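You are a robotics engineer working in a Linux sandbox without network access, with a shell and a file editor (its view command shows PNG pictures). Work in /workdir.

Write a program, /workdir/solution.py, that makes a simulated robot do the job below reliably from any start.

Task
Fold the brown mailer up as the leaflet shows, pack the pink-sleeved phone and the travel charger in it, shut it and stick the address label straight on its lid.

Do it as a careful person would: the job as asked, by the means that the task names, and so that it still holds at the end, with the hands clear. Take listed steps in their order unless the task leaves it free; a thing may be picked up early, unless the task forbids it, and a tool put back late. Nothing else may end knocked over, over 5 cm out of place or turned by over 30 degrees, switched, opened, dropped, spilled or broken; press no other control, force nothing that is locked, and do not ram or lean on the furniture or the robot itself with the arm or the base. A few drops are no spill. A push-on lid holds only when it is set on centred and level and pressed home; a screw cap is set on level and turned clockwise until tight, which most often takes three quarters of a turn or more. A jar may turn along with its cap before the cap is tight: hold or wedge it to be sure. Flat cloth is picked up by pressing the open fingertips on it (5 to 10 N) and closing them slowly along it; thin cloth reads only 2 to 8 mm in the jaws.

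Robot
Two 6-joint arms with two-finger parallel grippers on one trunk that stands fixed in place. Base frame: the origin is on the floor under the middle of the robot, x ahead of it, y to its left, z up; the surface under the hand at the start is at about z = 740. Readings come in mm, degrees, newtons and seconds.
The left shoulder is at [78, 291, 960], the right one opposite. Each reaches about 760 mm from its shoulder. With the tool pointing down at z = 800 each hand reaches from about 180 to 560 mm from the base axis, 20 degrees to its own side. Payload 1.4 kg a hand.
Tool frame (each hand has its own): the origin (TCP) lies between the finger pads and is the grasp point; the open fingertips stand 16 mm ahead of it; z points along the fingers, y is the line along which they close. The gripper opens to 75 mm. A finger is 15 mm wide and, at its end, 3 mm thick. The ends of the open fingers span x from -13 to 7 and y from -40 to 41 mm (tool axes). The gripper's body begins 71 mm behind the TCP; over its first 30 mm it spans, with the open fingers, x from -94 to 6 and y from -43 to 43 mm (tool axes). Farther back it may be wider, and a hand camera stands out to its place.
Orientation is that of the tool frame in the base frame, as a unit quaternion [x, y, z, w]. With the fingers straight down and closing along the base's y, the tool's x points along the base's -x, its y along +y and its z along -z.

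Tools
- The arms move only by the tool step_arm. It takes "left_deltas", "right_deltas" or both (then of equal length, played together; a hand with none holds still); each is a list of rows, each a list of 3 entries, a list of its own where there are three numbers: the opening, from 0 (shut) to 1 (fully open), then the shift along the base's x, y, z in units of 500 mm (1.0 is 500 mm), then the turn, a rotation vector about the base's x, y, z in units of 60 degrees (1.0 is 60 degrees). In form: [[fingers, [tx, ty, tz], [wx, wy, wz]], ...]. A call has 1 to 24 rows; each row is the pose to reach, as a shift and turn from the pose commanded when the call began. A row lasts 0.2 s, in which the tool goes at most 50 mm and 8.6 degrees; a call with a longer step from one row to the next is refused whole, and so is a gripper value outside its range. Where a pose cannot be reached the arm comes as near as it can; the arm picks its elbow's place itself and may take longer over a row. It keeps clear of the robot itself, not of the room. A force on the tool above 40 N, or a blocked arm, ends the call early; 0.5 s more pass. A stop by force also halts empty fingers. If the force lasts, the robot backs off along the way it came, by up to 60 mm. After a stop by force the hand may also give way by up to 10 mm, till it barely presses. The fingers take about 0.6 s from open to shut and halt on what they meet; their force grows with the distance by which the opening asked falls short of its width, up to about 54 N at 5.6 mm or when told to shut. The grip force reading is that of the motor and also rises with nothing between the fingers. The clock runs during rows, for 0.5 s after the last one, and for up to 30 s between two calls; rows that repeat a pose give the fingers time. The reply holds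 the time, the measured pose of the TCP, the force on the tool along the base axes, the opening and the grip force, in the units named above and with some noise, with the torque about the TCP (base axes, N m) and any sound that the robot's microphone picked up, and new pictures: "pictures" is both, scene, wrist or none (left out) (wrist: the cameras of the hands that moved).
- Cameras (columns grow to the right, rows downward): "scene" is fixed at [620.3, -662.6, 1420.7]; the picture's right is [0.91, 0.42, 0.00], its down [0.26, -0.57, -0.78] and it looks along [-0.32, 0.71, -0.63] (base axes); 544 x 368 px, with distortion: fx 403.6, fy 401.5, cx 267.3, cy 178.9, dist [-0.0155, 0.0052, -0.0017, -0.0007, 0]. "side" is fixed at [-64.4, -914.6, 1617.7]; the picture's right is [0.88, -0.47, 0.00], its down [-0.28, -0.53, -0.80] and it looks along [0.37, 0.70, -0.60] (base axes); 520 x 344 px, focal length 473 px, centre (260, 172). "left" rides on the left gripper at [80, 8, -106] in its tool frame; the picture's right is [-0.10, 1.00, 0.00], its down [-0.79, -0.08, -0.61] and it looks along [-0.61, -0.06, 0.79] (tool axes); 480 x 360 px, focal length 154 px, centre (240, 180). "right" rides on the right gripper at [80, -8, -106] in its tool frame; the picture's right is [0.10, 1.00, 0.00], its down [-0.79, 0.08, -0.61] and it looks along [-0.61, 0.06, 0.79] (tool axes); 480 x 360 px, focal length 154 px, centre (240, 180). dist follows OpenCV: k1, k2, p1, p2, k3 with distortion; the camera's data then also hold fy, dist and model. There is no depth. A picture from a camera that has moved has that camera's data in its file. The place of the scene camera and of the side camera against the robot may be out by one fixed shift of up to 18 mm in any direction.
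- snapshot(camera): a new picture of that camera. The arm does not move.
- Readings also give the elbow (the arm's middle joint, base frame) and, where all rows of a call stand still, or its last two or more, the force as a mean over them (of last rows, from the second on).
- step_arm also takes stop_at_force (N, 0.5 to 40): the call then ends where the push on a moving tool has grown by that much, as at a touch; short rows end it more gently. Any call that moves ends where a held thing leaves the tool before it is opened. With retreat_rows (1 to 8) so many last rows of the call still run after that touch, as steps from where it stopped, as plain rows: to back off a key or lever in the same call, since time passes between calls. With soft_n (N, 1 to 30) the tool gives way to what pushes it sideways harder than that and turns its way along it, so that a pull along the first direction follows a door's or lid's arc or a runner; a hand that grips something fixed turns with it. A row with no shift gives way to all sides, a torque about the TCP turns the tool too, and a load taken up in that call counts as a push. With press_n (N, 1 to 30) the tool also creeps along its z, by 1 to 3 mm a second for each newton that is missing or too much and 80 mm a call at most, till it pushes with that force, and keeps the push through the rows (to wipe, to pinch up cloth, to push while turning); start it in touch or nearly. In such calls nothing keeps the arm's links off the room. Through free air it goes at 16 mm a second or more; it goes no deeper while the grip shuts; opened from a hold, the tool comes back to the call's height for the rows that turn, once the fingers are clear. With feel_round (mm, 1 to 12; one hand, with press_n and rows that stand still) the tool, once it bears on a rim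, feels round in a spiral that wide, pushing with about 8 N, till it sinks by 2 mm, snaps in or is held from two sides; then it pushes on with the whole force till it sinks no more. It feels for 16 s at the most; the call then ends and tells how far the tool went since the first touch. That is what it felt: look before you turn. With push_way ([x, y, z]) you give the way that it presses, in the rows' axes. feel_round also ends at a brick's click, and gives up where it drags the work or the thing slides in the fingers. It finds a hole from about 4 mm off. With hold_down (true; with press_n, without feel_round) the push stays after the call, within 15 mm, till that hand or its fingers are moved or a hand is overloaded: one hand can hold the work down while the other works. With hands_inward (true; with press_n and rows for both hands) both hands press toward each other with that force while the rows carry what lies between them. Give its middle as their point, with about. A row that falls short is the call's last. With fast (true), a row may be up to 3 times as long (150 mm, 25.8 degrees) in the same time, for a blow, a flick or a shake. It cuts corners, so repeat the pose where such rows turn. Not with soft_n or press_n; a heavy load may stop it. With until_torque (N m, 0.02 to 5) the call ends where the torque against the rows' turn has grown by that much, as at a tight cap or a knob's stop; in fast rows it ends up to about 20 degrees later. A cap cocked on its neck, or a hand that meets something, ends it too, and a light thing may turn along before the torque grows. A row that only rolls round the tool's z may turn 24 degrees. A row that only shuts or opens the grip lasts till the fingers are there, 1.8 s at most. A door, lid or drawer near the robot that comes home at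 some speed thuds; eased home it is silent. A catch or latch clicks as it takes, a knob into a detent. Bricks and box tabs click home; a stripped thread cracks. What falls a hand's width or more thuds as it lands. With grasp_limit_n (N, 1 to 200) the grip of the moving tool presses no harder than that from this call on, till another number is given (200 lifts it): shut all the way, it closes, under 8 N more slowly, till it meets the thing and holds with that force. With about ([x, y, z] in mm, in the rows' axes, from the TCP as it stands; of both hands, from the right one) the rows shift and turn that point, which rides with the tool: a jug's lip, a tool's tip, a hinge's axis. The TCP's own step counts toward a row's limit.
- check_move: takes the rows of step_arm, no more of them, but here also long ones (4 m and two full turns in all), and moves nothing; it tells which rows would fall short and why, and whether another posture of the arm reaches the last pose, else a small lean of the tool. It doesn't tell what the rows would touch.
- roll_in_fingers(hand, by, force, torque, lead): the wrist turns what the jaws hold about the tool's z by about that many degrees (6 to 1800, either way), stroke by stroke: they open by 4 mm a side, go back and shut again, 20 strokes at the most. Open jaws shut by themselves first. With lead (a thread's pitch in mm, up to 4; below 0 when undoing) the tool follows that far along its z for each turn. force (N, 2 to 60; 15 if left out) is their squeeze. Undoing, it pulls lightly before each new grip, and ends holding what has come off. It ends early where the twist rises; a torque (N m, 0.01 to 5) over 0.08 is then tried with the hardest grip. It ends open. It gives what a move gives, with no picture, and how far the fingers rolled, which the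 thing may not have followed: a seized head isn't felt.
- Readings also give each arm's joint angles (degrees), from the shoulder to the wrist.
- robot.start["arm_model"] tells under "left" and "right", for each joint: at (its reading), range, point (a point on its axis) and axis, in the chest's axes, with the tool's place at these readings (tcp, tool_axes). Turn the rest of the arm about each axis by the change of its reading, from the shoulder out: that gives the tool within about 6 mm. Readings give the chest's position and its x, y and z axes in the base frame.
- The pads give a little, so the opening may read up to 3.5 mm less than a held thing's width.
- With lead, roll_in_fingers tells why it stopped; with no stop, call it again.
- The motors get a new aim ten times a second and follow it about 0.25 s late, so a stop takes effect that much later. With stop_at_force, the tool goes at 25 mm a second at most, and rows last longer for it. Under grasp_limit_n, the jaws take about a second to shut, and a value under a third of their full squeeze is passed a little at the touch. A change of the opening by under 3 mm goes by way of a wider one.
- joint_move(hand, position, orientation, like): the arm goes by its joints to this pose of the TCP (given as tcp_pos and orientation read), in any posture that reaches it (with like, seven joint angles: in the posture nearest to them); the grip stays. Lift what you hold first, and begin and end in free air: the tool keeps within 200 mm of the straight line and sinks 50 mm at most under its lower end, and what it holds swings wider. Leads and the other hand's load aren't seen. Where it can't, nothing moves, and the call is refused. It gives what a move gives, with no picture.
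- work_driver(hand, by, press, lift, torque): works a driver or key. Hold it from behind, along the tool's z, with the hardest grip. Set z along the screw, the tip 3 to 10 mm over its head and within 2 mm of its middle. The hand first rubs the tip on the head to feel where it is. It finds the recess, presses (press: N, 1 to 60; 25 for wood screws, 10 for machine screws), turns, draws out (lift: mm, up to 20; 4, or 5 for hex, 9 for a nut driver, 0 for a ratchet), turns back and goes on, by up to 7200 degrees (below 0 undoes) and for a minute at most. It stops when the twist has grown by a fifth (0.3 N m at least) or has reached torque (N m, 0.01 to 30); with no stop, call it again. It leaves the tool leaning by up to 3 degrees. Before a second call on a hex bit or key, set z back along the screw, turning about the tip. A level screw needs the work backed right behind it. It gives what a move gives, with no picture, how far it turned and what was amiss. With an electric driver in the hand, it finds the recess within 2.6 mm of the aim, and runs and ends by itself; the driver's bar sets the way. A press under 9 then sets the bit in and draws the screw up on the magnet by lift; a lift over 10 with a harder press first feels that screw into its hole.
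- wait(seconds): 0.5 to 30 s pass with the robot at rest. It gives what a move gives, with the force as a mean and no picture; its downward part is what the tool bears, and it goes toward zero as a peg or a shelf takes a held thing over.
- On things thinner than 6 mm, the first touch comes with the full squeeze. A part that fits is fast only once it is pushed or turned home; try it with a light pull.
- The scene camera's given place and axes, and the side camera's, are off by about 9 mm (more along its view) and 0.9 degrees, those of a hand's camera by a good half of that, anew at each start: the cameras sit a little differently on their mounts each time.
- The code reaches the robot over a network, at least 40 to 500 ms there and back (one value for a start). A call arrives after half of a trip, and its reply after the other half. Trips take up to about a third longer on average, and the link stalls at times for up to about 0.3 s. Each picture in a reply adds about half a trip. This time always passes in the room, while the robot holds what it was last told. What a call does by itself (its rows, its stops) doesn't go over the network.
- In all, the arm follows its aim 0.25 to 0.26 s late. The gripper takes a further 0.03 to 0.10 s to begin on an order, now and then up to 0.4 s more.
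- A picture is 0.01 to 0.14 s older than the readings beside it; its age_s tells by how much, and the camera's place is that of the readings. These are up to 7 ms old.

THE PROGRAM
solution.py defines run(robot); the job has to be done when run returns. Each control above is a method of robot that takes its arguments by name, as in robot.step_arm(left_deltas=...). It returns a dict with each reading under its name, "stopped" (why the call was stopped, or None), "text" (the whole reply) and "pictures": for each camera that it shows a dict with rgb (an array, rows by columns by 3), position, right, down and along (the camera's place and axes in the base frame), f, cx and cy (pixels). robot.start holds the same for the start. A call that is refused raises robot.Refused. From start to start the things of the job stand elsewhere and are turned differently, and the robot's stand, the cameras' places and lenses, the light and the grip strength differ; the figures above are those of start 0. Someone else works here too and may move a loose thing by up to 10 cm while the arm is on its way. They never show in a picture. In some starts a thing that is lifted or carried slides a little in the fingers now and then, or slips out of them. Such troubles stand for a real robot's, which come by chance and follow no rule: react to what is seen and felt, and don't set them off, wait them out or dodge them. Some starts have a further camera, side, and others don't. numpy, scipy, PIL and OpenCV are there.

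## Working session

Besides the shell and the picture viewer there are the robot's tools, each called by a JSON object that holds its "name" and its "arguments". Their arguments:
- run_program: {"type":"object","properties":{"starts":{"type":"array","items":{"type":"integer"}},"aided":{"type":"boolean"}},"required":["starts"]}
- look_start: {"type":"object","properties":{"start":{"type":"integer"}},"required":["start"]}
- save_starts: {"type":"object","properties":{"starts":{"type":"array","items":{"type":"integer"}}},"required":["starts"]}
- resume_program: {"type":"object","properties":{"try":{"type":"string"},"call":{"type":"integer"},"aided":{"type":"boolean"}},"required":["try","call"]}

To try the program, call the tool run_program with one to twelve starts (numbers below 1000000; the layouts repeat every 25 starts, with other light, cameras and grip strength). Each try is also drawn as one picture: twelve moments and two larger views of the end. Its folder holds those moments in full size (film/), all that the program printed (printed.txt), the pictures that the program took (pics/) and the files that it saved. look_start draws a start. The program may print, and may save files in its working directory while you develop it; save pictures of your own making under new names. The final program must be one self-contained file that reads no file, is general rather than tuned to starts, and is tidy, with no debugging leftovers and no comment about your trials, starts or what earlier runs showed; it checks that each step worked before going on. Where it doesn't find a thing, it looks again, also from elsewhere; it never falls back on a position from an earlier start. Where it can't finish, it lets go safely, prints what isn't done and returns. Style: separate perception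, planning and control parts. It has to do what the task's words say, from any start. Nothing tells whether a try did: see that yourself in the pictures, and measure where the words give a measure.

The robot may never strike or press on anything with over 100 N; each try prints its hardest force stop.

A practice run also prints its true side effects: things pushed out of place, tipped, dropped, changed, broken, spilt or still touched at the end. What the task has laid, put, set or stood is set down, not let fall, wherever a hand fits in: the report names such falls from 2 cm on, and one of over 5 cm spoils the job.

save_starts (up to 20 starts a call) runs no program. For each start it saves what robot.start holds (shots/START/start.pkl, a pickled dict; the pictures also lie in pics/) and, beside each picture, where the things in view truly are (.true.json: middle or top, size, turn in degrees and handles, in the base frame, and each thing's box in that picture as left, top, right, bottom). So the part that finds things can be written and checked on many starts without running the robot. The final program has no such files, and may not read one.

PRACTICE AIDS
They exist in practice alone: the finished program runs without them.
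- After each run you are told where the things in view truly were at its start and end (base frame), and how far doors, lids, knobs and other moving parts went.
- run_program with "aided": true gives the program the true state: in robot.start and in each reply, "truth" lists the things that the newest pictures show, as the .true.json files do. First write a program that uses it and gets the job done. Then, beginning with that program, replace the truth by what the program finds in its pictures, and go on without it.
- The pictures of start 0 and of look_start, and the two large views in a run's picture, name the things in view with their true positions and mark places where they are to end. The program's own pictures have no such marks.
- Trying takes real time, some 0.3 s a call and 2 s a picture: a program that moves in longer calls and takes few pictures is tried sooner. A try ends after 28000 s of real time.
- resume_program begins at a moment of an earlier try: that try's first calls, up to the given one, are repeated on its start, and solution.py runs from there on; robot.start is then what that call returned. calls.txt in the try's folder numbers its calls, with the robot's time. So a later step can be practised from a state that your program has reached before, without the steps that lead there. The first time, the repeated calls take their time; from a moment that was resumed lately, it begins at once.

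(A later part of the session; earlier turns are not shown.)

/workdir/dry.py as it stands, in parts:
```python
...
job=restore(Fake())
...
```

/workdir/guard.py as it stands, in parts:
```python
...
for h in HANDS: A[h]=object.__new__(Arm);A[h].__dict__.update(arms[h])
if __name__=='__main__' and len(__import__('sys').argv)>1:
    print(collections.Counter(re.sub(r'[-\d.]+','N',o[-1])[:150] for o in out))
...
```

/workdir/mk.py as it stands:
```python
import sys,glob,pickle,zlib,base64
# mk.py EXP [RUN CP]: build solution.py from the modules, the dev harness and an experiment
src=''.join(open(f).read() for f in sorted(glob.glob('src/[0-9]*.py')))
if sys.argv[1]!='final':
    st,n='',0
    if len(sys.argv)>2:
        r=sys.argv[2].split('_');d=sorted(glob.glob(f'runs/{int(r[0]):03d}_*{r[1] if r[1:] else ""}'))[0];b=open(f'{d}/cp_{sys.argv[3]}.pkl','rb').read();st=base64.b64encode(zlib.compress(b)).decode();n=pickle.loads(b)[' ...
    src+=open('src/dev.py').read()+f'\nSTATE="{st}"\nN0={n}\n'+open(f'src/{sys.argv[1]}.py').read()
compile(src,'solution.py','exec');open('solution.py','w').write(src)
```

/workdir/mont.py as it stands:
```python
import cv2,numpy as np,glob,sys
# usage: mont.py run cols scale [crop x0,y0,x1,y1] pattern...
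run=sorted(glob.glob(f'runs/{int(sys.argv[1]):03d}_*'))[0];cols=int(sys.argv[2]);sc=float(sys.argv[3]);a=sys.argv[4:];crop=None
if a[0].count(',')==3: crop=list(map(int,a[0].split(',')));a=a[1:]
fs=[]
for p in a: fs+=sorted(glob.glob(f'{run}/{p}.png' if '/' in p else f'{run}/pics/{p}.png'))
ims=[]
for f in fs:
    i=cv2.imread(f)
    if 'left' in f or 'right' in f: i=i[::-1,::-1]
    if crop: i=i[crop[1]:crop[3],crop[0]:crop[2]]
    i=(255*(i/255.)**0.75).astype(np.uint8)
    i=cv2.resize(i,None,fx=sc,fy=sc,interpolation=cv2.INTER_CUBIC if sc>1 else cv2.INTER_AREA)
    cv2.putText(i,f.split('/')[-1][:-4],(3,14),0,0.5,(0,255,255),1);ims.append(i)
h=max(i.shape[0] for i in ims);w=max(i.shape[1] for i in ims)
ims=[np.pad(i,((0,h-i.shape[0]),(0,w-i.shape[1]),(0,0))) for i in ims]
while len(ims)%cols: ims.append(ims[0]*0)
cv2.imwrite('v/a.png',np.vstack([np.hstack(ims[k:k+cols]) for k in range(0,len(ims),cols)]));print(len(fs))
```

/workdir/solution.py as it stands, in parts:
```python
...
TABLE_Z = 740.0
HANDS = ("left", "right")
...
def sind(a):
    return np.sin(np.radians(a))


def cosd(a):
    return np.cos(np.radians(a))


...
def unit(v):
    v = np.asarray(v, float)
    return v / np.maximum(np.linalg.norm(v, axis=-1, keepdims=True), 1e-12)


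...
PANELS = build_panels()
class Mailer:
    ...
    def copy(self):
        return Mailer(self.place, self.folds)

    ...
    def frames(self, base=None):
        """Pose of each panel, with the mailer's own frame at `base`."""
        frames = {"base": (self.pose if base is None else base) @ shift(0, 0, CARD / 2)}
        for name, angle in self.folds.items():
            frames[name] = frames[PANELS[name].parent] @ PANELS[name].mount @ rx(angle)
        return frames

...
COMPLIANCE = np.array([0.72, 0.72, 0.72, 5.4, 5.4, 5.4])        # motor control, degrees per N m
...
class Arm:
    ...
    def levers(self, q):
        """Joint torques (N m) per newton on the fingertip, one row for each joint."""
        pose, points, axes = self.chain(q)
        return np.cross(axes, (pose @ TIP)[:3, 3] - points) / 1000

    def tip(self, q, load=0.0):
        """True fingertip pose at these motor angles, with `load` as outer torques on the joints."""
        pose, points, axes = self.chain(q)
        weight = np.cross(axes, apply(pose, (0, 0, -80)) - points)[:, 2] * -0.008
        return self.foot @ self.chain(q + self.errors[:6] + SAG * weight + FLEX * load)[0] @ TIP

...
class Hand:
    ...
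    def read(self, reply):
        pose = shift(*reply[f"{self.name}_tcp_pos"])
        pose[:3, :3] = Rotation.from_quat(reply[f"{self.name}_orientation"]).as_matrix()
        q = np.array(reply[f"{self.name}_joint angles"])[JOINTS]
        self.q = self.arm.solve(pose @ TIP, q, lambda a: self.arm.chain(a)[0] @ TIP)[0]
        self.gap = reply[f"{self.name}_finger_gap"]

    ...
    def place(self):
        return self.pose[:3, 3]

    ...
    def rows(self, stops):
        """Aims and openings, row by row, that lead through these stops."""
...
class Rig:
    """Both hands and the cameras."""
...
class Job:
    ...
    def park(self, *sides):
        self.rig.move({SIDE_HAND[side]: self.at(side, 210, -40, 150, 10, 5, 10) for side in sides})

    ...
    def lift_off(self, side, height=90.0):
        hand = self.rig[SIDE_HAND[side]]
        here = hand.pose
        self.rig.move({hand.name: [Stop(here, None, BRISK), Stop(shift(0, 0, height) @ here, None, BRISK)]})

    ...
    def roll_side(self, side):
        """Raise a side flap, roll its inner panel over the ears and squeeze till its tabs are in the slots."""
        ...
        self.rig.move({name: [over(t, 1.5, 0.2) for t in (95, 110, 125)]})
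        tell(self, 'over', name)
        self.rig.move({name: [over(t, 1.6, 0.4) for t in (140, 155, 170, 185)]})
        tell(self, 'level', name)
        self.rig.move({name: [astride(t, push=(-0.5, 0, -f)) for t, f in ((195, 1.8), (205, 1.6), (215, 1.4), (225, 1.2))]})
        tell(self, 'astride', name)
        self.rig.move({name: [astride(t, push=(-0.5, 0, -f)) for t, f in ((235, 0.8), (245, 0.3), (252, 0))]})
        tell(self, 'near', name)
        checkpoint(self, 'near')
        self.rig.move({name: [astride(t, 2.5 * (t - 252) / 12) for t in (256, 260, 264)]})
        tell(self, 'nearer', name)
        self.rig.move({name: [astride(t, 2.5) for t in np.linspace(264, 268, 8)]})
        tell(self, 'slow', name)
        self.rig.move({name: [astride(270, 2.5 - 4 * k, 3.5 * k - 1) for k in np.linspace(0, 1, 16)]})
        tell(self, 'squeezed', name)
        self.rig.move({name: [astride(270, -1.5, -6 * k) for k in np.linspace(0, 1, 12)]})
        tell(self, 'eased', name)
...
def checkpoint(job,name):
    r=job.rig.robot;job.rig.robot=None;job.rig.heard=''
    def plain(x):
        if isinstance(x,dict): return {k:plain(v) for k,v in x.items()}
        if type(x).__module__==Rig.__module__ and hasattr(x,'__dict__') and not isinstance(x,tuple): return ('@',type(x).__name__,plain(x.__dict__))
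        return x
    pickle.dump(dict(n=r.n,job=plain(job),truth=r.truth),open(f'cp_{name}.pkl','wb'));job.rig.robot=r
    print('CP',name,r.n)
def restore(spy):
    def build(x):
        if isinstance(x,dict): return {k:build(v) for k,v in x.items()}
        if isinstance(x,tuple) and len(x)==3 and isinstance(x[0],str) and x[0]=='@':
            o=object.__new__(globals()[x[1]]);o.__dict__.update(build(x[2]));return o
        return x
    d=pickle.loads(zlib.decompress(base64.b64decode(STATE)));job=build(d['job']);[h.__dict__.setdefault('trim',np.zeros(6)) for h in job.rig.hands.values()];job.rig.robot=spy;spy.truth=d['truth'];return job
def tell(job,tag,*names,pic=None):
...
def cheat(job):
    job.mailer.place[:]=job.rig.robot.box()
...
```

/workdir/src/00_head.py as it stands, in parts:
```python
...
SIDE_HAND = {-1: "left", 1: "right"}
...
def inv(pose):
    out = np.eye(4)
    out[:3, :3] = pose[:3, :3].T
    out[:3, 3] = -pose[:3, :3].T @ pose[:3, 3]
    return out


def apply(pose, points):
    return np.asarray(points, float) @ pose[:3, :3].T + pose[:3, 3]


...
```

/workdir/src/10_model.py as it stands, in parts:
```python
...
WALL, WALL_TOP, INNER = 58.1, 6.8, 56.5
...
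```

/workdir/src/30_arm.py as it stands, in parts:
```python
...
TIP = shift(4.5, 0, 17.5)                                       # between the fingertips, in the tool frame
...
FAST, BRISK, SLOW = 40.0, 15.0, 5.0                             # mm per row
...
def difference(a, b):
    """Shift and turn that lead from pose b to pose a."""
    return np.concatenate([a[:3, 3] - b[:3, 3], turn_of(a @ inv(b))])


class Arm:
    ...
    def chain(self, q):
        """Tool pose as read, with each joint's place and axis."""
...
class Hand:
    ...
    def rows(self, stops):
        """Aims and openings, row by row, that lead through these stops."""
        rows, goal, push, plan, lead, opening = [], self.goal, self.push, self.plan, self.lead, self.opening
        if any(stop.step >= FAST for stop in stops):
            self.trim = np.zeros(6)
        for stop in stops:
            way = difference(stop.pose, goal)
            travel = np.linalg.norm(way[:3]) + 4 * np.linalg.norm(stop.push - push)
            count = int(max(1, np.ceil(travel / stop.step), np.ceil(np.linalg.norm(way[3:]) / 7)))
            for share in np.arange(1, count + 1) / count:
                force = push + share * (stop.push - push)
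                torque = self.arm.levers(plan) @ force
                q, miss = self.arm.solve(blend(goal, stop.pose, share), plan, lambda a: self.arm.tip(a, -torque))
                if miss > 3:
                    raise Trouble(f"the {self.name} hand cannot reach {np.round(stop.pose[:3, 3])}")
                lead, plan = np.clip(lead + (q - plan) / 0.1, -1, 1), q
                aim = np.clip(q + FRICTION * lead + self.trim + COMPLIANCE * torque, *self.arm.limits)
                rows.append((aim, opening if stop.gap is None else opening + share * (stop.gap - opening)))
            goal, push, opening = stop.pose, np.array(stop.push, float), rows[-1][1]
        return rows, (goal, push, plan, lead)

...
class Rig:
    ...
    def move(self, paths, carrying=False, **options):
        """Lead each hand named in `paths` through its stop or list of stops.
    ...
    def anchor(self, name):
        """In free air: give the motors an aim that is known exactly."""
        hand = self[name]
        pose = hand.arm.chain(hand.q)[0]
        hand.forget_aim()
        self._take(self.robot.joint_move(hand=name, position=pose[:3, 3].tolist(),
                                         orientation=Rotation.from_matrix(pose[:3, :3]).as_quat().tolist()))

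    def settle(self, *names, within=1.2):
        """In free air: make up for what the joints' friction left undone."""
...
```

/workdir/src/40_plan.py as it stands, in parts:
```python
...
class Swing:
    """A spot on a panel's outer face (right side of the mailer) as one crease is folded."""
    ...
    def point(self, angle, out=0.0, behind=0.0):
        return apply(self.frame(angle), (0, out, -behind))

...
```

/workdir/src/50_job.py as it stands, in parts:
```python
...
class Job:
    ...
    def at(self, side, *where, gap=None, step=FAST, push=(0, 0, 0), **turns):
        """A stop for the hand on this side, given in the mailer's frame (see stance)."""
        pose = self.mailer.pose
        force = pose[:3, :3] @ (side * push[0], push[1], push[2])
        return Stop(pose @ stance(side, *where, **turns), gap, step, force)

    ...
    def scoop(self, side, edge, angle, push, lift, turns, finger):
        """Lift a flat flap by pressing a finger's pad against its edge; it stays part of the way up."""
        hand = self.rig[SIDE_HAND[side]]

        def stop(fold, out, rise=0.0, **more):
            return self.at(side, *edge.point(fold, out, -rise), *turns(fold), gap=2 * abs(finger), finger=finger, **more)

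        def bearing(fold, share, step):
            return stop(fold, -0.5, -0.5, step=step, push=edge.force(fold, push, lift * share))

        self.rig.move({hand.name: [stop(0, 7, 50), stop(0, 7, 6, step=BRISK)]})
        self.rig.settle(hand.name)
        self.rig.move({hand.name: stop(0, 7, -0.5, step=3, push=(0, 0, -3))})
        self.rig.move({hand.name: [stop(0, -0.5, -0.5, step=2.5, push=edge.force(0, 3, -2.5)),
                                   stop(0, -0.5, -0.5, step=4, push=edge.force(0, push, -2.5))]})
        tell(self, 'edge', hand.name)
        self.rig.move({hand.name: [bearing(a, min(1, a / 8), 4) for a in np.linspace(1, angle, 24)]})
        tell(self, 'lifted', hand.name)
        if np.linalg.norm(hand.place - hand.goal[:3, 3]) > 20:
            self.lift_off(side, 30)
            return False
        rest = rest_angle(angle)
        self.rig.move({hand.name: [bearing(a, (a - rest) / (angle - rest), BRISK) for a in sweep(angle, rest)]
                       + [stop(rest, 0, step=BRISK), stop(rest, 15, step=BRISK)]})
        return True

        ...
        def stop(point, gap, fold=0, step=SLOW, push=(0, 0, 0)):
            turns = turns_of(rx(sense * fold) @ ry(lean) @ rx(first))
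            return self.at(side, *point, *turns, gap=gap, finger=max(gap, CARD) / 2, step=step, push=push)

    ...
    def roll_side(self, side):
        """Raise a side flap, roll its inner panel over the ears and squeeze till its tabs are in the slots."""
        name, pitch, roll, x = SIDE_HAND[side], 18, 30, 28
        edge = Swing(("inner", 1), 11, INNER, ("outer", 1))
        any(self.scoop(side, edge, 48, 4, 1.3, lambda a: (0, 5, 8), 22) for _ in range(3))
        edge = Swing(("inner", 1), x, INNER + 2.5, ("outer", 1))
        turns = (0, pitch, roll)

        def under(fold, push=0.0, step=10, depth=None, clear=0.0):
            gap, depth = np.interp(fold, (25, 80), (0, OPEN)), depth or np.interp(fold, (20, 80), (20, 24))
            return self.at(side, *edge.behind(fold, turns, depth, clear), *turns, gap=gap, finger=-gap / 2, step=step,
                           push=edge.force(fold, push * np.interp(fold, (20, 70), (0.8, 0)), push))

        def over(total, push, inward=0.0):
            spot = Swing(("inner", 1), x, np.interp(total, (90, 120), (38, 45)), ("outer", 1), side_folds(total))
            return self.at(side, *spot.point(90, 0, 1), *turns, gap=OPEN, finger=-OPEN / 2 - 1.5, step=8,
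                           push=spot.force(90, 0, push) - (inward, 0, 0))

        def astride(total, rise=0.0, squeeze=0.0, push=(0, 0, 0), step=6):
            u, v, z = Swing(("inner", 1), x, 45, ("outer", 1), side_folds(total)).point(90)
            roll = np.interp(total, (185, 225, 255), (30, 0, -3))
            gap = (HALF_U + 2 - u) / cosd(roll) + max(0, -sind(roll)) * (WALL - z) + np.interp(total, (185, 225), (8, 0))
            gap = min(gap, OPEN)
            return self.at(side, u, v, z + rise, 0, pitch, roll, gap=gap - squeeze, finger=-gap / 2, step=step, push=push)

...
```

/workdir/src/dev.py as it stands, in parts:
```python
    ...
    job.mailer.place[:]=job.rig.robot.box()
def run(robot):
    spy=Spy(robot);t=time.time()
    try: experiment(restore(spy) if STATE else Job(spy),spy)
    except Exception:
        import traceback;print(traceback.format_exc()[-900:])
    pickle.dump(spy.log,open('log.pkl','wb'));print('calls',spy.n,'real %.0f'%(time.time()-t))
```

```bash
cd /workdir && python3 mont.py 55 3 1.0 'film/0[3-8]*' && python3 -c "
from dry import *
H=job.rig['left'];p,P,A=H.arm.chain(H.q);T=inv(p@TIP)
print(H.q);print(apply(T,P));print(A@T[:3,:3].T)
H=job.rig['right'];p,P,A=H.arm.chain(H.q);T=inv(p@TIP)
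print(H.q);print(apply(T,P));print(A@T[:3,:3].T)"
```

```text
6
[ 19.5   9.  111.5  53.1  83.4  10.3]
[[ 270.2   71.9  -64.7]
 [ 246.9   63.2 -102.9]
 [ 183.3   21.8 -355.7]
 [ -47.    -8.4 -257.3]
 [ -87.3   -7.  -183.8]
 [ -48.5    0.  -148.5]]
[[ 0.1  0.1  1. ]
 [-0.2  1.  -0.1]
 [-0.2  1.  -0.1]
 [-0.2  1.  -0.1]
 [-1.  -0.2  0. ]
 [ 0.  -0.  -1. ]]
[ 32.1  32.7 120.7   8.1  71.7 -52.2]
[[ 127.3  283.3 -288.8]
 [  99.7  264.4 -319.6]
 [ -67.6  133.5 -476.4]
 [ -66.8   14.3 -254.1]
 [ -72.7  -31.2 -183.9]
 [ -48.5    0.  -148.5]]
[[-0.4 -0.1 -0.9]
 [-0.8  0.6  0.3]
 [-0.8  0.6  0.3]
 [-0.8  0.6  0.3]
 [ 0.6  0.8 -0. ]
 [-0.   0.   1. ]]
```

View /workdir/v/a.png

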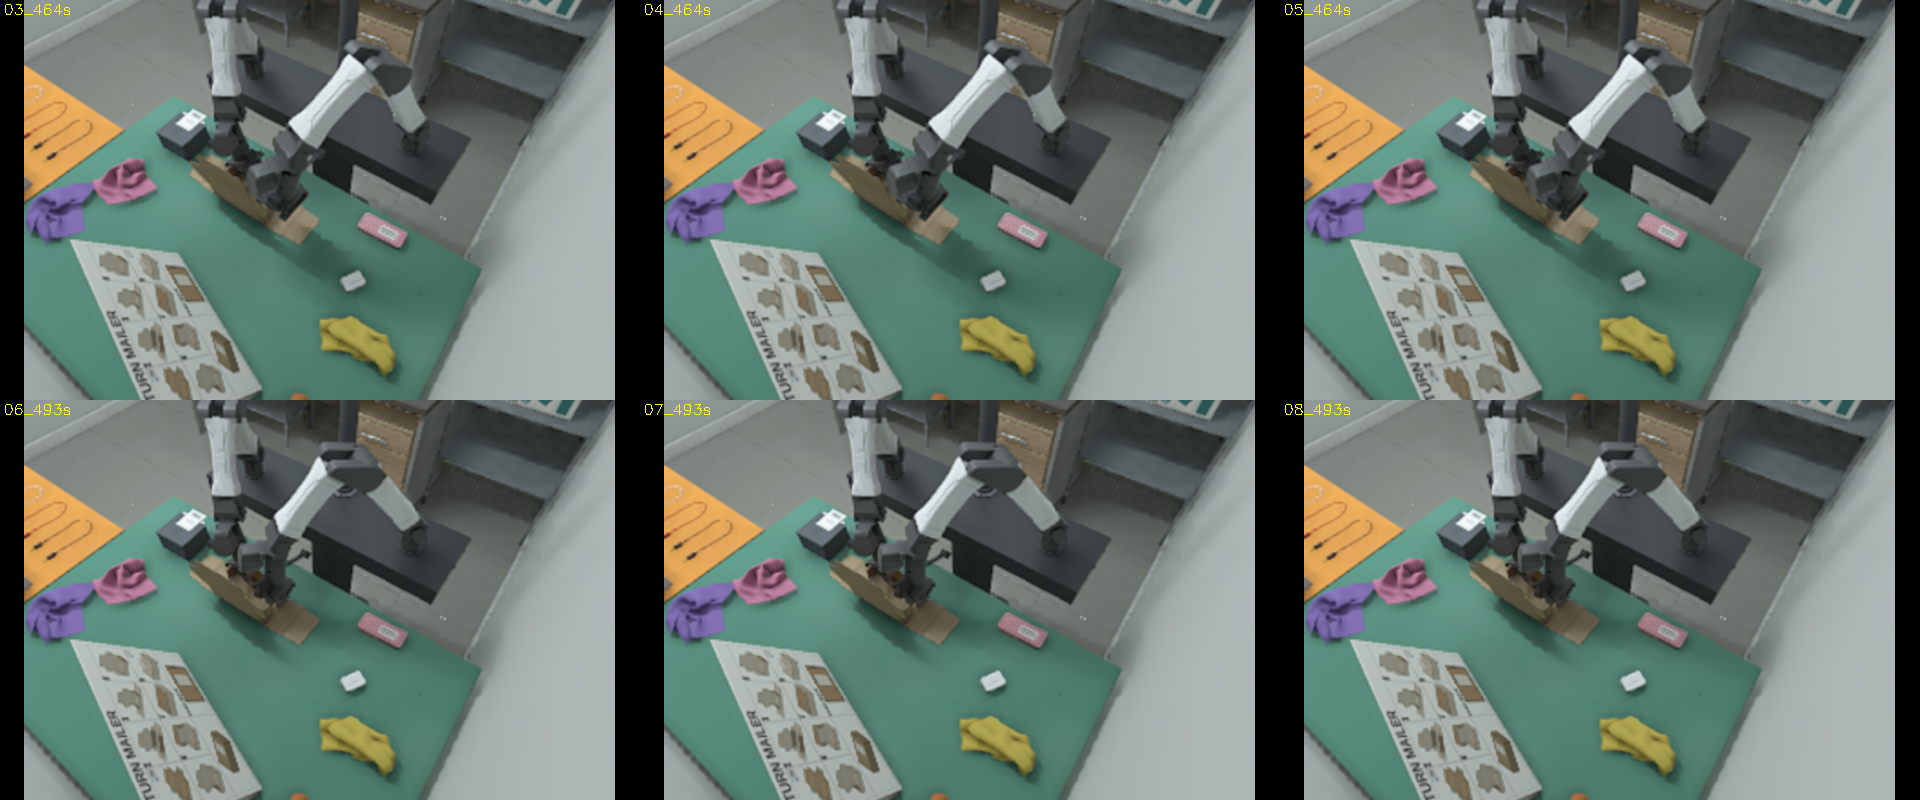

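```bash
cd /workdir && cat > dry.py <<'E'
# dry.py: kinematic dry run of solution.py's experiment (no robot); prints joint margins (-v all) and clearances (-cN: below N mm)
import sys,numpy as np
sys.modules['sol']=type(sys)('sol')
G=sys.modules['sol'].__dict__;exec(compile(open('/workdir/solution.py').read(),'solution.py','exec'),G)
globals().update({k:v for k,v in G.items() if not k.startswith('__')})
LV=np.array([(0,-7,4,3),(20,-28,4,5.5),(45,-50,4,11),(55,-70,5,22),(62,-100,6,24),(75,-100,6,24)],float)
def _finger():
    P=[]
    for z in np.r_[np.arange(0,55,3.),55,58,62,68,75]:
        x0,x1,t=[np.interp(z,LV[:,0],LV[:,k]) for k in (1,2,3)]
        P+=[(x,y,-z) for x in np.linspace(x0,x1,int((x1-x0)/6)+2) for y in (0,t)]
    return np.array(P)
FP=_finger();_g=lambda *r:np.stack(np.meshgrid(*r),-1).reshape(-1,3)
BODY=_g(np.linspace(-105,6,16),np.linspace(-43,43,12),[-75,-87,-100.]);CAM=np.vstack([_g(*[[-12,0,12.]]*3)+(83,0,-135),_g(np.arange(-20,80,8.),[0],[-135])])
def tube(a,b,r):
    w=unit(b-a);e=unit(np.cross(w,(.3,.5,.8)));f=np.cross(w,e);t=np.arange(0,360,20)
    return np.vstack([a+s*(b-a)+k*r*(np.outer(cosd(t),e)+np.outer(sind(t),f)) for s in np.linspace(0,1,int(np.linalg.norm(b-a)/12)+2) for k in ((1,.5) if s in(0,1) else (1,))])
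def cloud(arm,q,gap):
    T=arm.tip(q);p,P,A=arm.chain(q);P=apply(T@inv(p@TIP),P)
    F=np.vstack([(FP+(0,gap/2,0))*(1,s,1) for s in(-1,1)]);hub=apply(T,(-48.5,0,-184))
    return dict(tip=apply(T,F[F[:,2]>-8]),fin=apply(T,F[(F[:,2]<=-8)&(F[:,2]>-50)]),car=apply(T,F[F[:,2]<=-50]),body=apply(T,BODY),cam=apply(T,CAM),
      j6=tube(apply(T,(-48.5,0,-100)),apply(T,(-48.5,0,-200)),31),j5=tube(hub,hub+95*unit(P[4]-hub),29),arm=np.vstack([tube(P[4],P[3],33),tube(P[3],P[2],33)]))
HULL={n:cv2.convexHull(p.outline[:,:2].astype(np.float32))[:,0].astype(float) for n,p in PANELS.items()}
def dist(P,name,frame,far=40):
    L=apply(inv(frame),P);L=L[np.abs(L[:,2])<far]
    if not len(L): return far
    h=HULL[name];e=np.roll(h,-1,0)-h;w=L[:,None,:2]-h
    d=np.linalg.norm(w-np.clip((w*e).sum(-1)/(e*e).sum(-1),0,1)[...,None]*e,axis=-1).min(1)
    d[(e[:,0]*w[...,1]-e[:,1]*w[...,0]>=0).all(1)]=0
    return np.hypot(d,np.maximum(np.abs(L[:,2])-1.5,0)).min()
nm=lambda n:n if isinstance(n,str) else n[0]+'LR'[n[1]>0]
def clearance(C,mailer,show,ignore=()):
    out={}
    for n,f in mailer.frames().items():
        if nm(n) in ignore or n in ignore or n[0] in ignore: continue
        for k,P in C.items():
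            if k=='tip' or (k=='fin' and abs(f[2,2])>.99 and f[2,3]<745): continue
            d=dist(P,n,f)
            if d<show: out[k+'/'+nm(n)]=d
    for k,P in C.items():
        if k not in('tip','fin') and P[:,2].min()-TABLE_Z<show: out[k+'/table']=P[:,2].min()-TABLE_Z
    return out
class Fake:
    truth={};n=0;log=[{}];tag='';all=False
    def angles(s): return ''
    def snapshot(s,**k): pass
    def wait(s,**k): pass
    def box(s): return job.mailer.place.copy()
SHOW=([float(a[2:]) for a in sys.argv if a.startswith('-c')]+[0])[0]
def dmove(self,paths,**o):
    import traceback;from scipy.spatial import cKDTree
    fr=traceback.extract_stack()[-2];where=f'{fr.name}:{fr.lineno}'
    for name,s in paths.items():
        H=self[name];rows,end=H.rows([s] if isinstance(s,Stop) else s)
        A=np.array([a for a,_ in rows]);m=np.minimum(A-H.arm.limits[0],H.arm.limits[1]-A).min(0)
        step=np.abs(np.diff(np.vstack([H.aim,A]),axis=0)).max()
        if m.min()<4 or step>20 or '-v' in sys.argv: print('   ',where,name,len(rows),'q',A[-1],'margin',m.min().round(1),m.argmin(),'step',step.round())
        if SHOW:
            O=self[HANDS[1-HANDS.index(name)]];T=cKDTree(np.vstack(list(cloud(O.arm,O.plan,O.opening).values())));res={}
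            tr=end[1].any() or H.push.any()
            for i,(q,gap) in enumerate(rows):
                if tr: q=q-COMPLIANCE*(H.arm.levers(q)@(H.push+(i+1)/len(rows)*(end[1]-H.push)))
                C=cloud(H.arm,q,gap);c=clearance(C,job.mailer,SHOW,getattr(job,'ignore',()))
                for k,P in C.items():
                    d=T.query(P)[0].min()
                    if d<SHOW+5: c[k+'/OTHER']=d
                if C['cam'][:,0].mean()<205 and C['cam'][:,2].mean()<880: c['camx']=C['cam'][:,0].mean()
                for k,d in c.items():
                    if d<res.get(k,(1e9,))[0]: res[k]=(d,i)
            if res: print('  ',where,name[0],len(rows),' '.join(f'{k}:{d:.0f}@{i}' for k,(d,i) in sorted(res.items(),key=lambda x:x[1])[:7]))
        H.goal,H.push,H.plan,H.lead=end;H.q=H.plan.copy();H.aim,H.opening=rows[-1];H.gap=H.opening
Rig.move=dmove;Rig.settle=lambda *a,**k:None
G['checkpoint']=lambda *a:None;G['DRY']=True
if '-t' not in sys.argv: G['tell']=lambda job,tag,*a,**k:None
job=restore(Fake())
if __name__=='__main__':
    try: experiment(job,job.rig.robot);print('dry ok')
    except Trouble as e:
        import traceback;print([f'{f.name}:{f.lineno}' for f in traceback.extract_tb(e.__traceback__)],e,[H.plan for H in job.rig.hands.values()])
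E
cat > src/x17.py <<'E'
def experiment(job,r):
    job.mailer.folds.update({'front':85,'back':85,**{(e,s):90 for e in('front_ear','back_ear') for s in(-1,1)}});job.ignore=('innerL','outerL','topL','front_earL','back_earL')
    job.tabs=1;job.roll_side(-1);tell(job,'rest','left',pic='left');job.park(-1);job.lift_off(1);cheat(job);checkpoint(job,'l')
E
python3 mk.py x17 53 h && time python3 dry.py -c14
```

```text
resume 053_start2 192
   scoop:815 l 50 car/wingL:4@33
   scoop:821 l 11 car/wingL:0@3 body/wingL:9@4
   roll_side:987 l 8 body/wingL:7@7 car/wingL:12@5
   roll_side:989 l 8 car/wingL:5@0 body/wingL:6@0 j5/OTHER:14@7 car/OTHER:15@7 body/OTHER:17@7
   roll_side:991 l 5 car/front:9@4 j5/OTHER:10@3 fin/front:11@4 car/OTHER:17@0 body/OTHER:17@0
   roll_side:994 l 3 car/front:8@0 fin/front:10@0 j5/OTHER:13@0
   roll_side:996 l 8 car/front:14@7 j5/OTHER:17@0
   roll_side:998 l 16 car/front:8@15 fin/front:11@15 j5/OTHER:17@15
   roll_side:1000 l 12 car/front:8@11 fin/front:11@0 j5/OTHER:17@0
   roll_side:1002 l 8 car/front:13@0 fin/front:13@0 j5/OTHER:19@0
   lift_off:797 r 14 car/front:0@0 body/front:0@0 car/front_earR:0@0 fin/front:0@1 body/front_earR:0@1 fin/front_earR:4@1
dry ok
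real	0m4.596s
user	0m4.558s
sys	0m0.064s
```

```bash
cd /workdir && python3 - <<'E'
s=open('src/50_job.py').read()
s=s.replace("name, pitch, roll, x = SIDE_HAND[side], 18, 30, 28","name, pitch, roll, x = SIDE_HAND[side], 28, 30, 25")
s=s.replace('''        edge = Swing(("inner", 1), 11, INNER, ("outer", 1))
        any(self.scoop(side, edge, 48, 4, 1.3, lambda a: (0, 5, 8), 22) for _ in range(3))''','''        edge = Swing(("inner", 1), 3, INNER, ("outer", 1))
        any(self.scoop(side, edge, 46, 4, 1.3, lambda a: (0, 12 + a / 4, 8), 22) for _ in range(3))''')
s=s.replace("return self.at(side, u, v, z + rise, 0, pitch, roll,","return self.at(side, u, v, z + rise, 0, np.interp(total, (185, 215), (24, 18)), roll,")
s=s.replace("return self.at(side, *spot.point(90, 0, 1), *turns,","return self.at(side, *spot.point(90, 0, 1), 0, np.interp(total, (90, 185), (pitch, 24)), roll,")
s=s.replace("hand.goal[:3, 3]) > 20:\n            self.lift_off","hand.goal[:3, 3]) > 14:\n            self.lift_off")
open('src/50_job.py','w').write(s)
E
python3 mk.py x17 53 h && time python3 dry.py -c14
```

```text
resume 053_start2 192
   scoop:815 l 50 car/wingL:13@24
   scoop:821 l 11 car/wingL:7@6
   roll_side:987 l 8 car/wingL:7@7 body/wingL:9@7
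   roll_side:989 l 8 car/wingL:8@0 body/wingL:10@0 j5/OTHER:16@7 car/OTHER:16@7 body/OTHER:17@7
   roll_side:991 l 5 car/front:12@4 j5/OTHER:13@4 car/lid:13@1 body/lid:14@3 fin/front:14@4 car/wingL:14@1 car/OTHER:18@0
   roll_side:994 l 3 car/front:11@0 car/lid:13@2 body/lid:13@2 fin/front:13@0 car/wingL:13@2 body/wingL:14@2 j5/OTHER:15@0
   roll_side:996 l 8 car/lid:13@1 body/lid:13@1 car/wingL:13@7 body/wingL:14@1
   roll_side:998 l 16 car/front:10@15 car/lid:13@0 body/lid:13@0 car/wingL:13@0 body/wingL:14@0 j5/OTHER:19@15
   roll_side:1000 l 12 car/front:10@11 car/lid:13@11 body/lid:13@0 car/wingL:13@9 body/wingL:14@0 j5/OTHER:19@0
   roll_side:1002 l 8 car/lid:12@3 body/lid:12@3 car/wingL:13@3 body/wingL:13@3
   lift_off:797 r 14 car/front:0@0 body/front:0@0 car/front_earR:0@0 fin/front:0@1 body/front_earR:0@1 fin/front_earR:4@1
dry ok
real	0m6.631s
user	0m5.665s
sys	0m1.165s
```

{"name": "resume_program", "arguments": {"try": "053_start2", "call": 192, "aided": true}}

```text
start 2: the program ran to its end; ended at 520 s after 27 calls; force stops 0; side effects: none; picture: runs/056_start2/film.png
truly, at the start (base frame, mm): brown mailer middle [395.0, -31.0, 741.0], turned -90.0 degrees; pink-sleeved phone middle [289.0, 353.0, 748.0], turned 93.0 degrees; brown mailer inside top [399.0, -31.0, 743.0], turned -90.0 degrees; travel charger middle [466.0, 368.0, 749.0], turned -29.0 degrees; address label middle [326.0, -352.0, 815.0], turned -87.0 degrees; brown mailer front wall middle [310.0, -31.0, 741.0], turned to 0.0 degrees (shut 90.0, open 0.0); brown mailer right front ear middle [311.0, -151.0, 741.0], turned to -0.0 degrees (shut 90.0, open 0.0); brown mailer right outer wall middle [396.0, -159.0, 741.0], turned to -0.0 degrees (shut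 90.0, open 0.0); brown mailer right wall top middle [396.0, -191.0, 741.0], turned to 0.0 degrees (shut 90.0, open 0.0); brown mailer left front ear middle [311.0, 88.0, 741.0], turned to -0.0 degrees (shut 90.0, open 0.0); brown mailer right inner wall middle [396.0, -223.0, 741.0], turned to 0.0 degrees (shut 90.0, open 0.0); brown mailer back wall middle [481.0, -31.0, 741.0], turned to -0.0 degrees (shut 90.0, open 0.0); brown mailer left inner wall middle [395.0, 161.0, 741.0], turned to 0.0 degrees (shut 90.0, open 0.0); brown mailer right back ear middle [480.0, -151.0, 741.0], turned to 0.0 degrees (shut 90.0, open 0.0); brown mailer left wall top middle [395.0, 129.0, 741.0], turned to 0.0 degrees (shut 90.0, open 0.0); brown mailer left outer wall middle [395.0, 96.0, 741.0], turned to -0.0 degrees (shut 90.0, open 0.0)
truly, at the end (base frame, mm): brown mailer middle [412.0, -30.0, 742.0], turned -90.0 degrees; pink-sleeved phone middle [289.0, 353.0, 748.0], turned 93.0 degrees; brown mailer inside top [416.0, -30.0, 743.0], turned -90.0 degrees; travel charger middle [466.0, 368.0, 749.0], turned -29.0 degrees; address label middle [326.0, -352.0, 815.0], turned -87.0 degrees; brown mailer tuck flap middle [487.0, -30.0, 934.0], turned to 0.9 degrees (shut 90.0, open 0.0); brown mailer lid middle [480.0, -30.0, 854.0], turned to 0.7 degrees (shut 90.0, open 0.0); brown mailer left lid wing middle [479.0, 78.0, 855.0], turned to -0.4 degrees (shut 90.0, open 0.0); brown mailer right lid wing middle [481.0, -138.0, 855.0], turned to 0.6 degrees (shut 90.0, open 0.0); brown mailer back wall middle [472.0, -30.0, 771.0], turned to 83.9 degrees (shut 90.0, open 0.0); brown mailer left wall top middle [412.0, 65.0, 800.0], turned to 78.5 degrees (shut 90.0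, open 0.0); brown mailer left back ear middle [446.0, 65.0, 772.0], turned to 89.5 degrees (shut 90.0, open 0.0); brown mailer left inner wall middle [412.0, 61.0, 772.0], turned to 100.6 degrees (shut 90.0, open 0.0); brown mailer left outer wall middle [412.0, 68.0, 771.0], turned to 89.6 degrees (shut 90.0, open 0.0); brown mailer left front ear middle [377.0, 64.0, 772.0], turned to 89.5 degrees (shut 90.0, open 0.0); brown mailer right back ear middle [447.0, -125.0, 772.0], turned to 91.0 degrees (shut 90.0, open 0.0)
truly, parts that move: brown mailer front wall turns from 90 (shut) to 0 (open) degrees: 0 at the start, 0 to 84.5 on the way, 83.8 at the end; brown mailer right front ear turns from 90 (shut) to 0 (open) degrees: -0 at the start, -0 to 87.9 on the way, 87.9 at the end; brown mailer right outer wall turns from 90 (shut) to 0 (open) degrees: -0 at the start, -0 to 0.2 on the way, -0 at the end; brown mailer right wall top turns from 90 (shut) to 0 (open) degrees: 0 at the start, 0 to 0.8 on the way, 0.8 at the end; brown mailer left front ear turns from 90 (shut) to 0 (open) degrees: -0 at the start, -0 to 92.9 on the way, 89.5 at the end; brown mailer right inner wall turns from 90 (shut) to 0 (open) degrees: 0 at the start, 0 to 0 on the way, -0 at the end; brown mailer back wall turns from 90 (shut) to 0 (open) degrees: -0 at the start, -0 to 84.8 on the way, 83.9 at the end; brown mailer left inner wall turns from 90 (shut) to 0 (open) degrees: 0 at the start, 0 to 106.9 on the way, 100.6 at the end
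edge l[-196. -6.8 3.7] e[1.3 -3.2 1.2] F[3.9 0.6 -3.8] g44 | 410,-31,741 -89 t0 fw=84 rfe=88 lfe=88 bw=84 rbe=91 lbe=90
lifted l[-150.9 -6.3 90. ] e[11. -2.1 0.1] F[1.9 0.5 -1.4] g44 | liw=10 lwt=11 low=41
up l[-142.7 -8.4 86.9] e[4.2 -3. 0.7] F[0.1 0. 1.2] g73 | liw=7 lwt=8 low=78
over l[-105.2 -17. 84.4] e[-0.9 -0.7 -1.6] F[1.3 -0.1 -0.4] g73 | lfe=92 liw=13 lwt=20 low=91 lbe=92
level l[-80.3 -17.5 39.1] e[-0.2 -0.4 -1.2] F[0.1 0. -1.1] g73 | liw=12 lwt=86
astride l[-78. -17.7 30.4] e[1.4 7.3 1.6] F[0.6 -0.9 -1.2] g41 | liw=41 lwt=92
near l[-86.6 -19. 26.6] e[2.5 6.2 8.8] F[0.7 0.1 -3.4] g29 | lfe=89 liw=60 low=89 lbe=89 TAB u63.49 z8.26
CP near 206
  #207 step_arm stopped in row 3 (left hand): the held thing left the tool; the commanded pose is now the measured one
nearer l[-92.3 -18.5 24.4] e[1.5 6.7 6.5] F[-0. -0.6 -1.6] g18 | liw=95 lwt=74 TAB u80.83 z3.73
  #209 step_arm stopped in row 8 (left hand): the held thing left the tool; the commanded pose is now the measured one
slow l[-92.8 -19.5 23.4] e[2.6 5.6 5.8] F[-0.1 -0.2 -1.8] g16 | liw=102 lwt=70 TAB u82.93 z3.85
  #211 step_arm stopped in row 10 (left hand): the held thing left the tool; the commanded pose is now the measured one
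  #212 step_arm stopped in row 2 (left hand): the held thing left the tool; the commanded pose is now the measured one
  #213 step_arm stopped in row 2 (left hand): the held thing left the tool; the commanded pose is now the measured one
squeezed l[-94.2 -20.5 18.8] e[1.9 4.6 5.3] F[-0.1 -0.2 -1.5] g10 | 411,-33,741 -89 t0 lwt=77 TAB u91.89 z2.15
eased l[-100.3 -26.9 9.5] e[-4.1 -1.8 -3.9] F[0.2 -0.3 1.9] g19 | 411,-31,742 -89 t0  TAB u90.61 z2.02
rest l[-97.6 -23.6 80.2] e[-1.4 1.5 0.3] F[0.2 -0. 0.2] g26 | fw=84 rfe=88 lfe=90 bw=84 liw=101 rbe=91 lwt=78 low=90 lbe=90 TAB u90.61 z2.02
CP l 219
calls 219 real 84
```

```bash
cd /workdir
cat > src/x18.py <<'E'
def experiment(job,r):
    G=job.rig;job.tabs=1
    job.mailer.folds.update({(e,-1):90 for e in('outer','top','inner')});job.ignore=()
    st=lambda z,f=0,step=SLOW:job.at(-1,92,-8,z,90,8,-5,gap=0,step=step,push=(0,0,-f))
    G.move({'left':[st(120,0,FAST),st(70,0,BRISK)]});G.settle('left');tell(job,'over','left')
    for f in (4,8,14,22):
        G.move({'left':[st(61,f,3)]});tell(job,'p%d'%f,'left')
    G.move({'left':[st(61),st(90)]});tell(job,'off','left',pic='left')
    job.park(-1);checkpoint(job,'l')
E
python3 mk.py x18 56 l && python3 dry.py -c10
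```

```text
resume 056_start2 219
   experiment:1070 l 16 body/OTHER:1@12 car/OTHER:1@11 j5/OTHER:8@12 j6/OTHER:10@13
   experiment:1072 l 9 fin/topL:2@8 fin/outerL:3@8 fin/innerL:4@8 body/OTHER:6@0 j5/OTHER:6@5 j6/OTHER:13@3
   experiment:1072 l 6 fin/topL:1@5 fin/outerL:2@5 fin/innerL:3@5 j5/OTHER:4@5 fin/front_earL:8@5 body/OTHER:12@0 j6/OTHER:14@0
   experiment:1072 l 8 fin/topL:0@1 fin/outerL:0@4 fin/innerL:0@6 fin/front_earL:1@7 j5/OTHER:1@6 arm/OTHER:13@7 body/OTHER:14@0
   experiment:1072 l 11 fin/outerL:0@0 fin/topL:0@0 fin/innerL:0@0 fin/front_earL:0@2 j5/OTHER:1@8 fin/front:6@10 arm/OTHER:11@10
   experiment:1073 l 24 fin/front_earL:0@0 fin/outerL:0@0 fin/topL:0@0 fin/innerL:0@0 body/OTHER:1@11 j5/OTHER:2@0 j6/OTHER:4@17
   park:786 l 12 body/OTHER:1@0 car/OTHER:10@0
dry ok
```

```bash
cd /workdir && sed -i 's/^    st=lambda/    job.park(1)\n    st=lambda/' src/x18.py && python3 mk.py x18 56 l && python3 dry.py -c10 | grep -v experiment
```

```text
resume 056_start2 219
dry ok
```

{"name": "resume_program", "arguments": {"try": "056_start2", "call": 219, "aided": true}}

```text
start 2: the program ran to its end; ended at 555 s after 12 calls; force stops 0; side effects: none; picture: runs/057_start2/film.png
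truly, at the start (base frame, mm): brown mailer middle [395.0, -31.0, 741.0], turned -90.0 degrees; pink-sleeved phone middle [289.0, 353.0, 748.0], turned 93.0 degrees; brown mailer inside top [399.0, -31.0, 743.0], turned -90.0 degrees; travel charger middle [466.0, 368.0, 749.0], turned -29.0 degrees; address label middle [326.0, -352.0, 815.0], turned -87.0 degrees; brown mailer front wall middle [310.0, -31.0, 741.0], turned to 0.0 degrees (shut 90.0, open 0.0); brown mailer right front ear middle [311.0, -151.0, 741.0], turned to -0.0 degrees (shut 90.0, open 0.0); brown mailer right outer wall middle [396.0, -159.0, 741.0], turned to -0.0 degrees (shut 90.0, open 0.0); brown mailer right wall top middle [396.0, -191.0, 741.0], turned to 0.0 degrees (shut 90.0, open 0.0); brown mailer left front ear middle [311.0, 88.0, 741.0], turned to -0.0 degrees (shut 90.0, open 0.0); brown mailer right inner wall middle [396.0, -223.0, 741.0], turned to 0.0 degrees (shut 90.0, open 0.0); brown mailer back wall middle [481.0, -31.0, 741.0], turned to -0.0 degrees (shut 90.0, open 0.0); brown mailer left inner wall middle [395.0, 161.0, 741.0], turned to 0.0 degrees (shut 90.0, open 0.0); brown mailer right back ear middle [480.0, -151.0, 741.0], turned to 0.0 degrees (shut 90.0, open 0.0); brown mailer left wall top middle [395.0, 129.0, 741.0], turned to 0.0 degrees (shut 90.0, open 0.0); brown mailer left outer wall middle [395.0, 96.0, 741.0], turned to -0.0 degrees (shut 90.0, open 0.0)
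truly, at the end (base frame, mm): brown mailer middle [405.0, -11.0, 741.0], turned -93.0 degrees; pink-sleeved phone middle [289.0, 353.0, 748.0], turned 93.0 degrees; brown mailer inside top [409.0, -11.0, 743.0], turned -93.0 degrees; travel charger middle [466.0, 368.0, 749.0], turned -29.0 degrees; address label middle [326.0, -352.0, 815.0], turned -87.0 degrees; brown mailer left wall top middle [410.0, 84.0, 800.0], turned to 82.4 degrees (shut 90.0, open 0.0); brown mailer left lid wing middle [480.0, 94.0, 855.0], turned to -0.4 degrees (shut 90.0, open 0.0); brown mailer left inner wall middle [410.0, 81.0, 772.0], turned to 96.8 degrees (shut 90.0, open 0.0); brown mailer left outer wall middle [410.0, 88.0, 771.0], turned to 89.5 degrees (shut 90.0, open 0.0); brown mailer left front ear middle [375.0, 86.0, 772.0], turned to 89.4 degrees (shut 90.0, open 0.0); brown mailer left back ear middle [445.0, 83.0, 772.0], turned to 89.4 degrees (shut 90.0, open 0.0); brown mailer lid middle [474.0, -14.0, 854.0], turned to 0.2 degrees (shut 90.0, open 0.0); brown mailer front wall middle [346.0, -8.0, 770.0], turned to 84.2 degrees (shut 90.0, open 0.0); brown mailer back wall middle [465.0, -13.0, 770.0], turned to 83.5 degrees (shut 90.0, open 0.0); brown mailer right lid wing middle [469.0, -122.0, 855.0], turned to 0.5 degrees (shut 90.0, open 0.0); brown mailer tuck flap middle [483.0, -14.0, 934.0], turned to 0.9 degrees (shut 90.0, open 0.0)
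truly, parts that move: brown mailer front wall turns from 90 (shut) to 0 (open) degrees: 0 at the start, 0 to 84.6 on the way, 84.2 at the end; brown mailer right front ear turns from 90 (shut) to 0 (open) degrees: -0 at the start, -0 to 87.9 on the way, 87.8 at the end; brown mailer right outer wall turns from 90 (shut) to 0 (open) degrees: -0 at the start, -0 to 0.7 on the way, 0.1 at the end; brown mailer right wall top turns from 90 (shut) to 0 (open) degrees: 0 at the start, 0 to 0 on the way, 0 at the end; brown mailer left front ear turns from 90 (shut) to 0 (open) degrees: -0 at the start, -0 to 92.8 on the way, 89.4 at the end; brown mailer right inner wall turns from 90 (shut) to 0 (open) degrees: 0 at the start, -0.1 to 0 on the way, -0.1 at the end; brown mailer back wall turns from 90 (shut) to 0 (open) degrees: -0 at the start, -0 to 84.8 on the way, 83.5 at the end; brown mailer left inner wall turns from 90 (shut) to 0 (open) degrees: 0 at the start, 0 to 111 on the way, 96.8 at the end
over l[-89. -2.6 78. ] e[3. 5.4 8. ] F[0.2 0.2 -8.1] g0 | 412,-25,741 -90 t0 fw=84 lfe=89 bw=84 liw=97 lwt=82 low=90 lbe=89 TAB u90.64 z1.57
p4 l[-92.4 -10.6 53.3] e[-0.4 -2.6 -7.7] F[0.2 -0.4 -6.6] g0 |  TAB u90.64 z1.57
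p8 l[-90.6 -17.4 42.3] e[ 1.4 -9.4 -18.7] F[-0.3 -0.4 -6.6] g0 | 412,-25,742 -90 t0  TAB u90.64 z1.57
p14 l[-96.9 -31.1 24.1] e[-4.9 -23.1 -36.9] F[-0.3 -0.9 -5.9] g0 | 409,-19,741 -91 t0  TAB u90.64 z1.57
p22 l[-106. -49.4 5.5] e[-14. -41.4 -55.5] F[-0.3 -1.2 -6.8] g0 | 406,-11,741 -92 t0  TAB u90.64 z1.57
off l[-89.7 -4.2 98.1] e[2.3 3.8 8.1] F[0.1 0.3 -8.2] g0 | 405,-11,741 -93 t0 fw=84 lfe=89 bw=84 liw=97 lwt=82 low=90 lbe=89 TAB u90.64 z1.57
^^^^^^^^^^^^^^^^^^^^^^^^
  File "solution.py", line 1075, in experiment
    job.park(-1);checkpoint(job,'l')
    ~~~~~~~~^^^^
  File "solution.py", line 786, in park
    self.rig.move({SIDE_HAND[side]: self.at(side, 210, -40, 150, 10, 5, 10) for side in sides})
    ~~~~~~~~~~~~~^^^^^^^^^^^^^^^^^^^^^^^^^^^^^^^^^^^^^^^^^^^^^^^^^^^^^^^^^^^^^^^^^^^^^^^^^^^^^^
  File "solution.py", line 623, in move
    reply = self._take(self.robot.step_arm(**deltas, **options))
                       ~~~~~~~~~~~~~~~~~~~^^^^^^^^^^^^^^^^^^^^^
  File "solution.py", line 1015, in call
    s.n+=1;o=getattr(s.r,f)(**k);s.note(f,k,o)
             ~~~~~~~~~~~~~~^^^^^
           ~~~~~~~~~~~~^^
Refused: row 1 steps farther than a row can; nothing moved

calls 231 real 24
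```

```bash
cd /workdir && python3 - <<'E'
s=open('src/30_arm.py').read()
s=s.replace('''                rows.append((aim, opening if stop.gap is None else opening + share * (stop.gap - opening)))
''','''                gap = opening if stop.gap is None else opening + share * (stop.gap - opening)
                last = rows[-1][0] if rows else self.aim
                leap = difference(self.arm.chain(aim)[0], self.arm.chain(last)[0])
                parts = int(max(np.linalg.norm(leap[:3]) / 48, np.linalg.norm(leap[3:]) / 8.3)) + 1
                rows += [(last + (aim - last) * (k + 1) / parts, gap) for k in range(parts)]
''')
open('src/30_arm.py','w').write(s)
s=open('src/dev.py').read()
s=s.replace("def run(robot):","""def sync(job,*hands):
    if 'DRY' in globals(): return
    for h in hands or HANDS: job.rig.anchor(h)
    job.rig.robot.snapshot(camera='scene');cheat(job)
def run(robot):""")
open('src/dev.py','w').write(s)
E
cat > src/x18.py <<'E'
def experiment(job,r):
    G=job.rig;job.tabs=1;sync(job)
    job.mailer.folds.update({(e,-1):90 for e in('outer','top','inner')});job.ignore=()
    job.park(1)
    st=lambda z,f=0,step=SLOW:job.at(-1,98,-8,z,90,0,-5,gap=0,step=step,push=(0,0,-f))
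    G.move({'left':[st(120,0,FAST),st(70,0,BRISK)]});G.settle('left');tell(job,'over','left')
    for f in (4,8,14,22):
        G.move({'left':[st(61,f,3)]});tell(job,'p%d'%f,'left')
        if G['left'].place[2]<795: break
    G.move({'left':[st(61),st(90)]});tell(job,'off','left',pic='left')
    job.park(-1);checkpoint(job,'l')
E
python3 mk.py x18 56 l && python3 dry.py -c10 | grep -v experiment
```

```text
resume 056_start2 219
   park:790 l 12 body/tuck:8@4
dry ok
```

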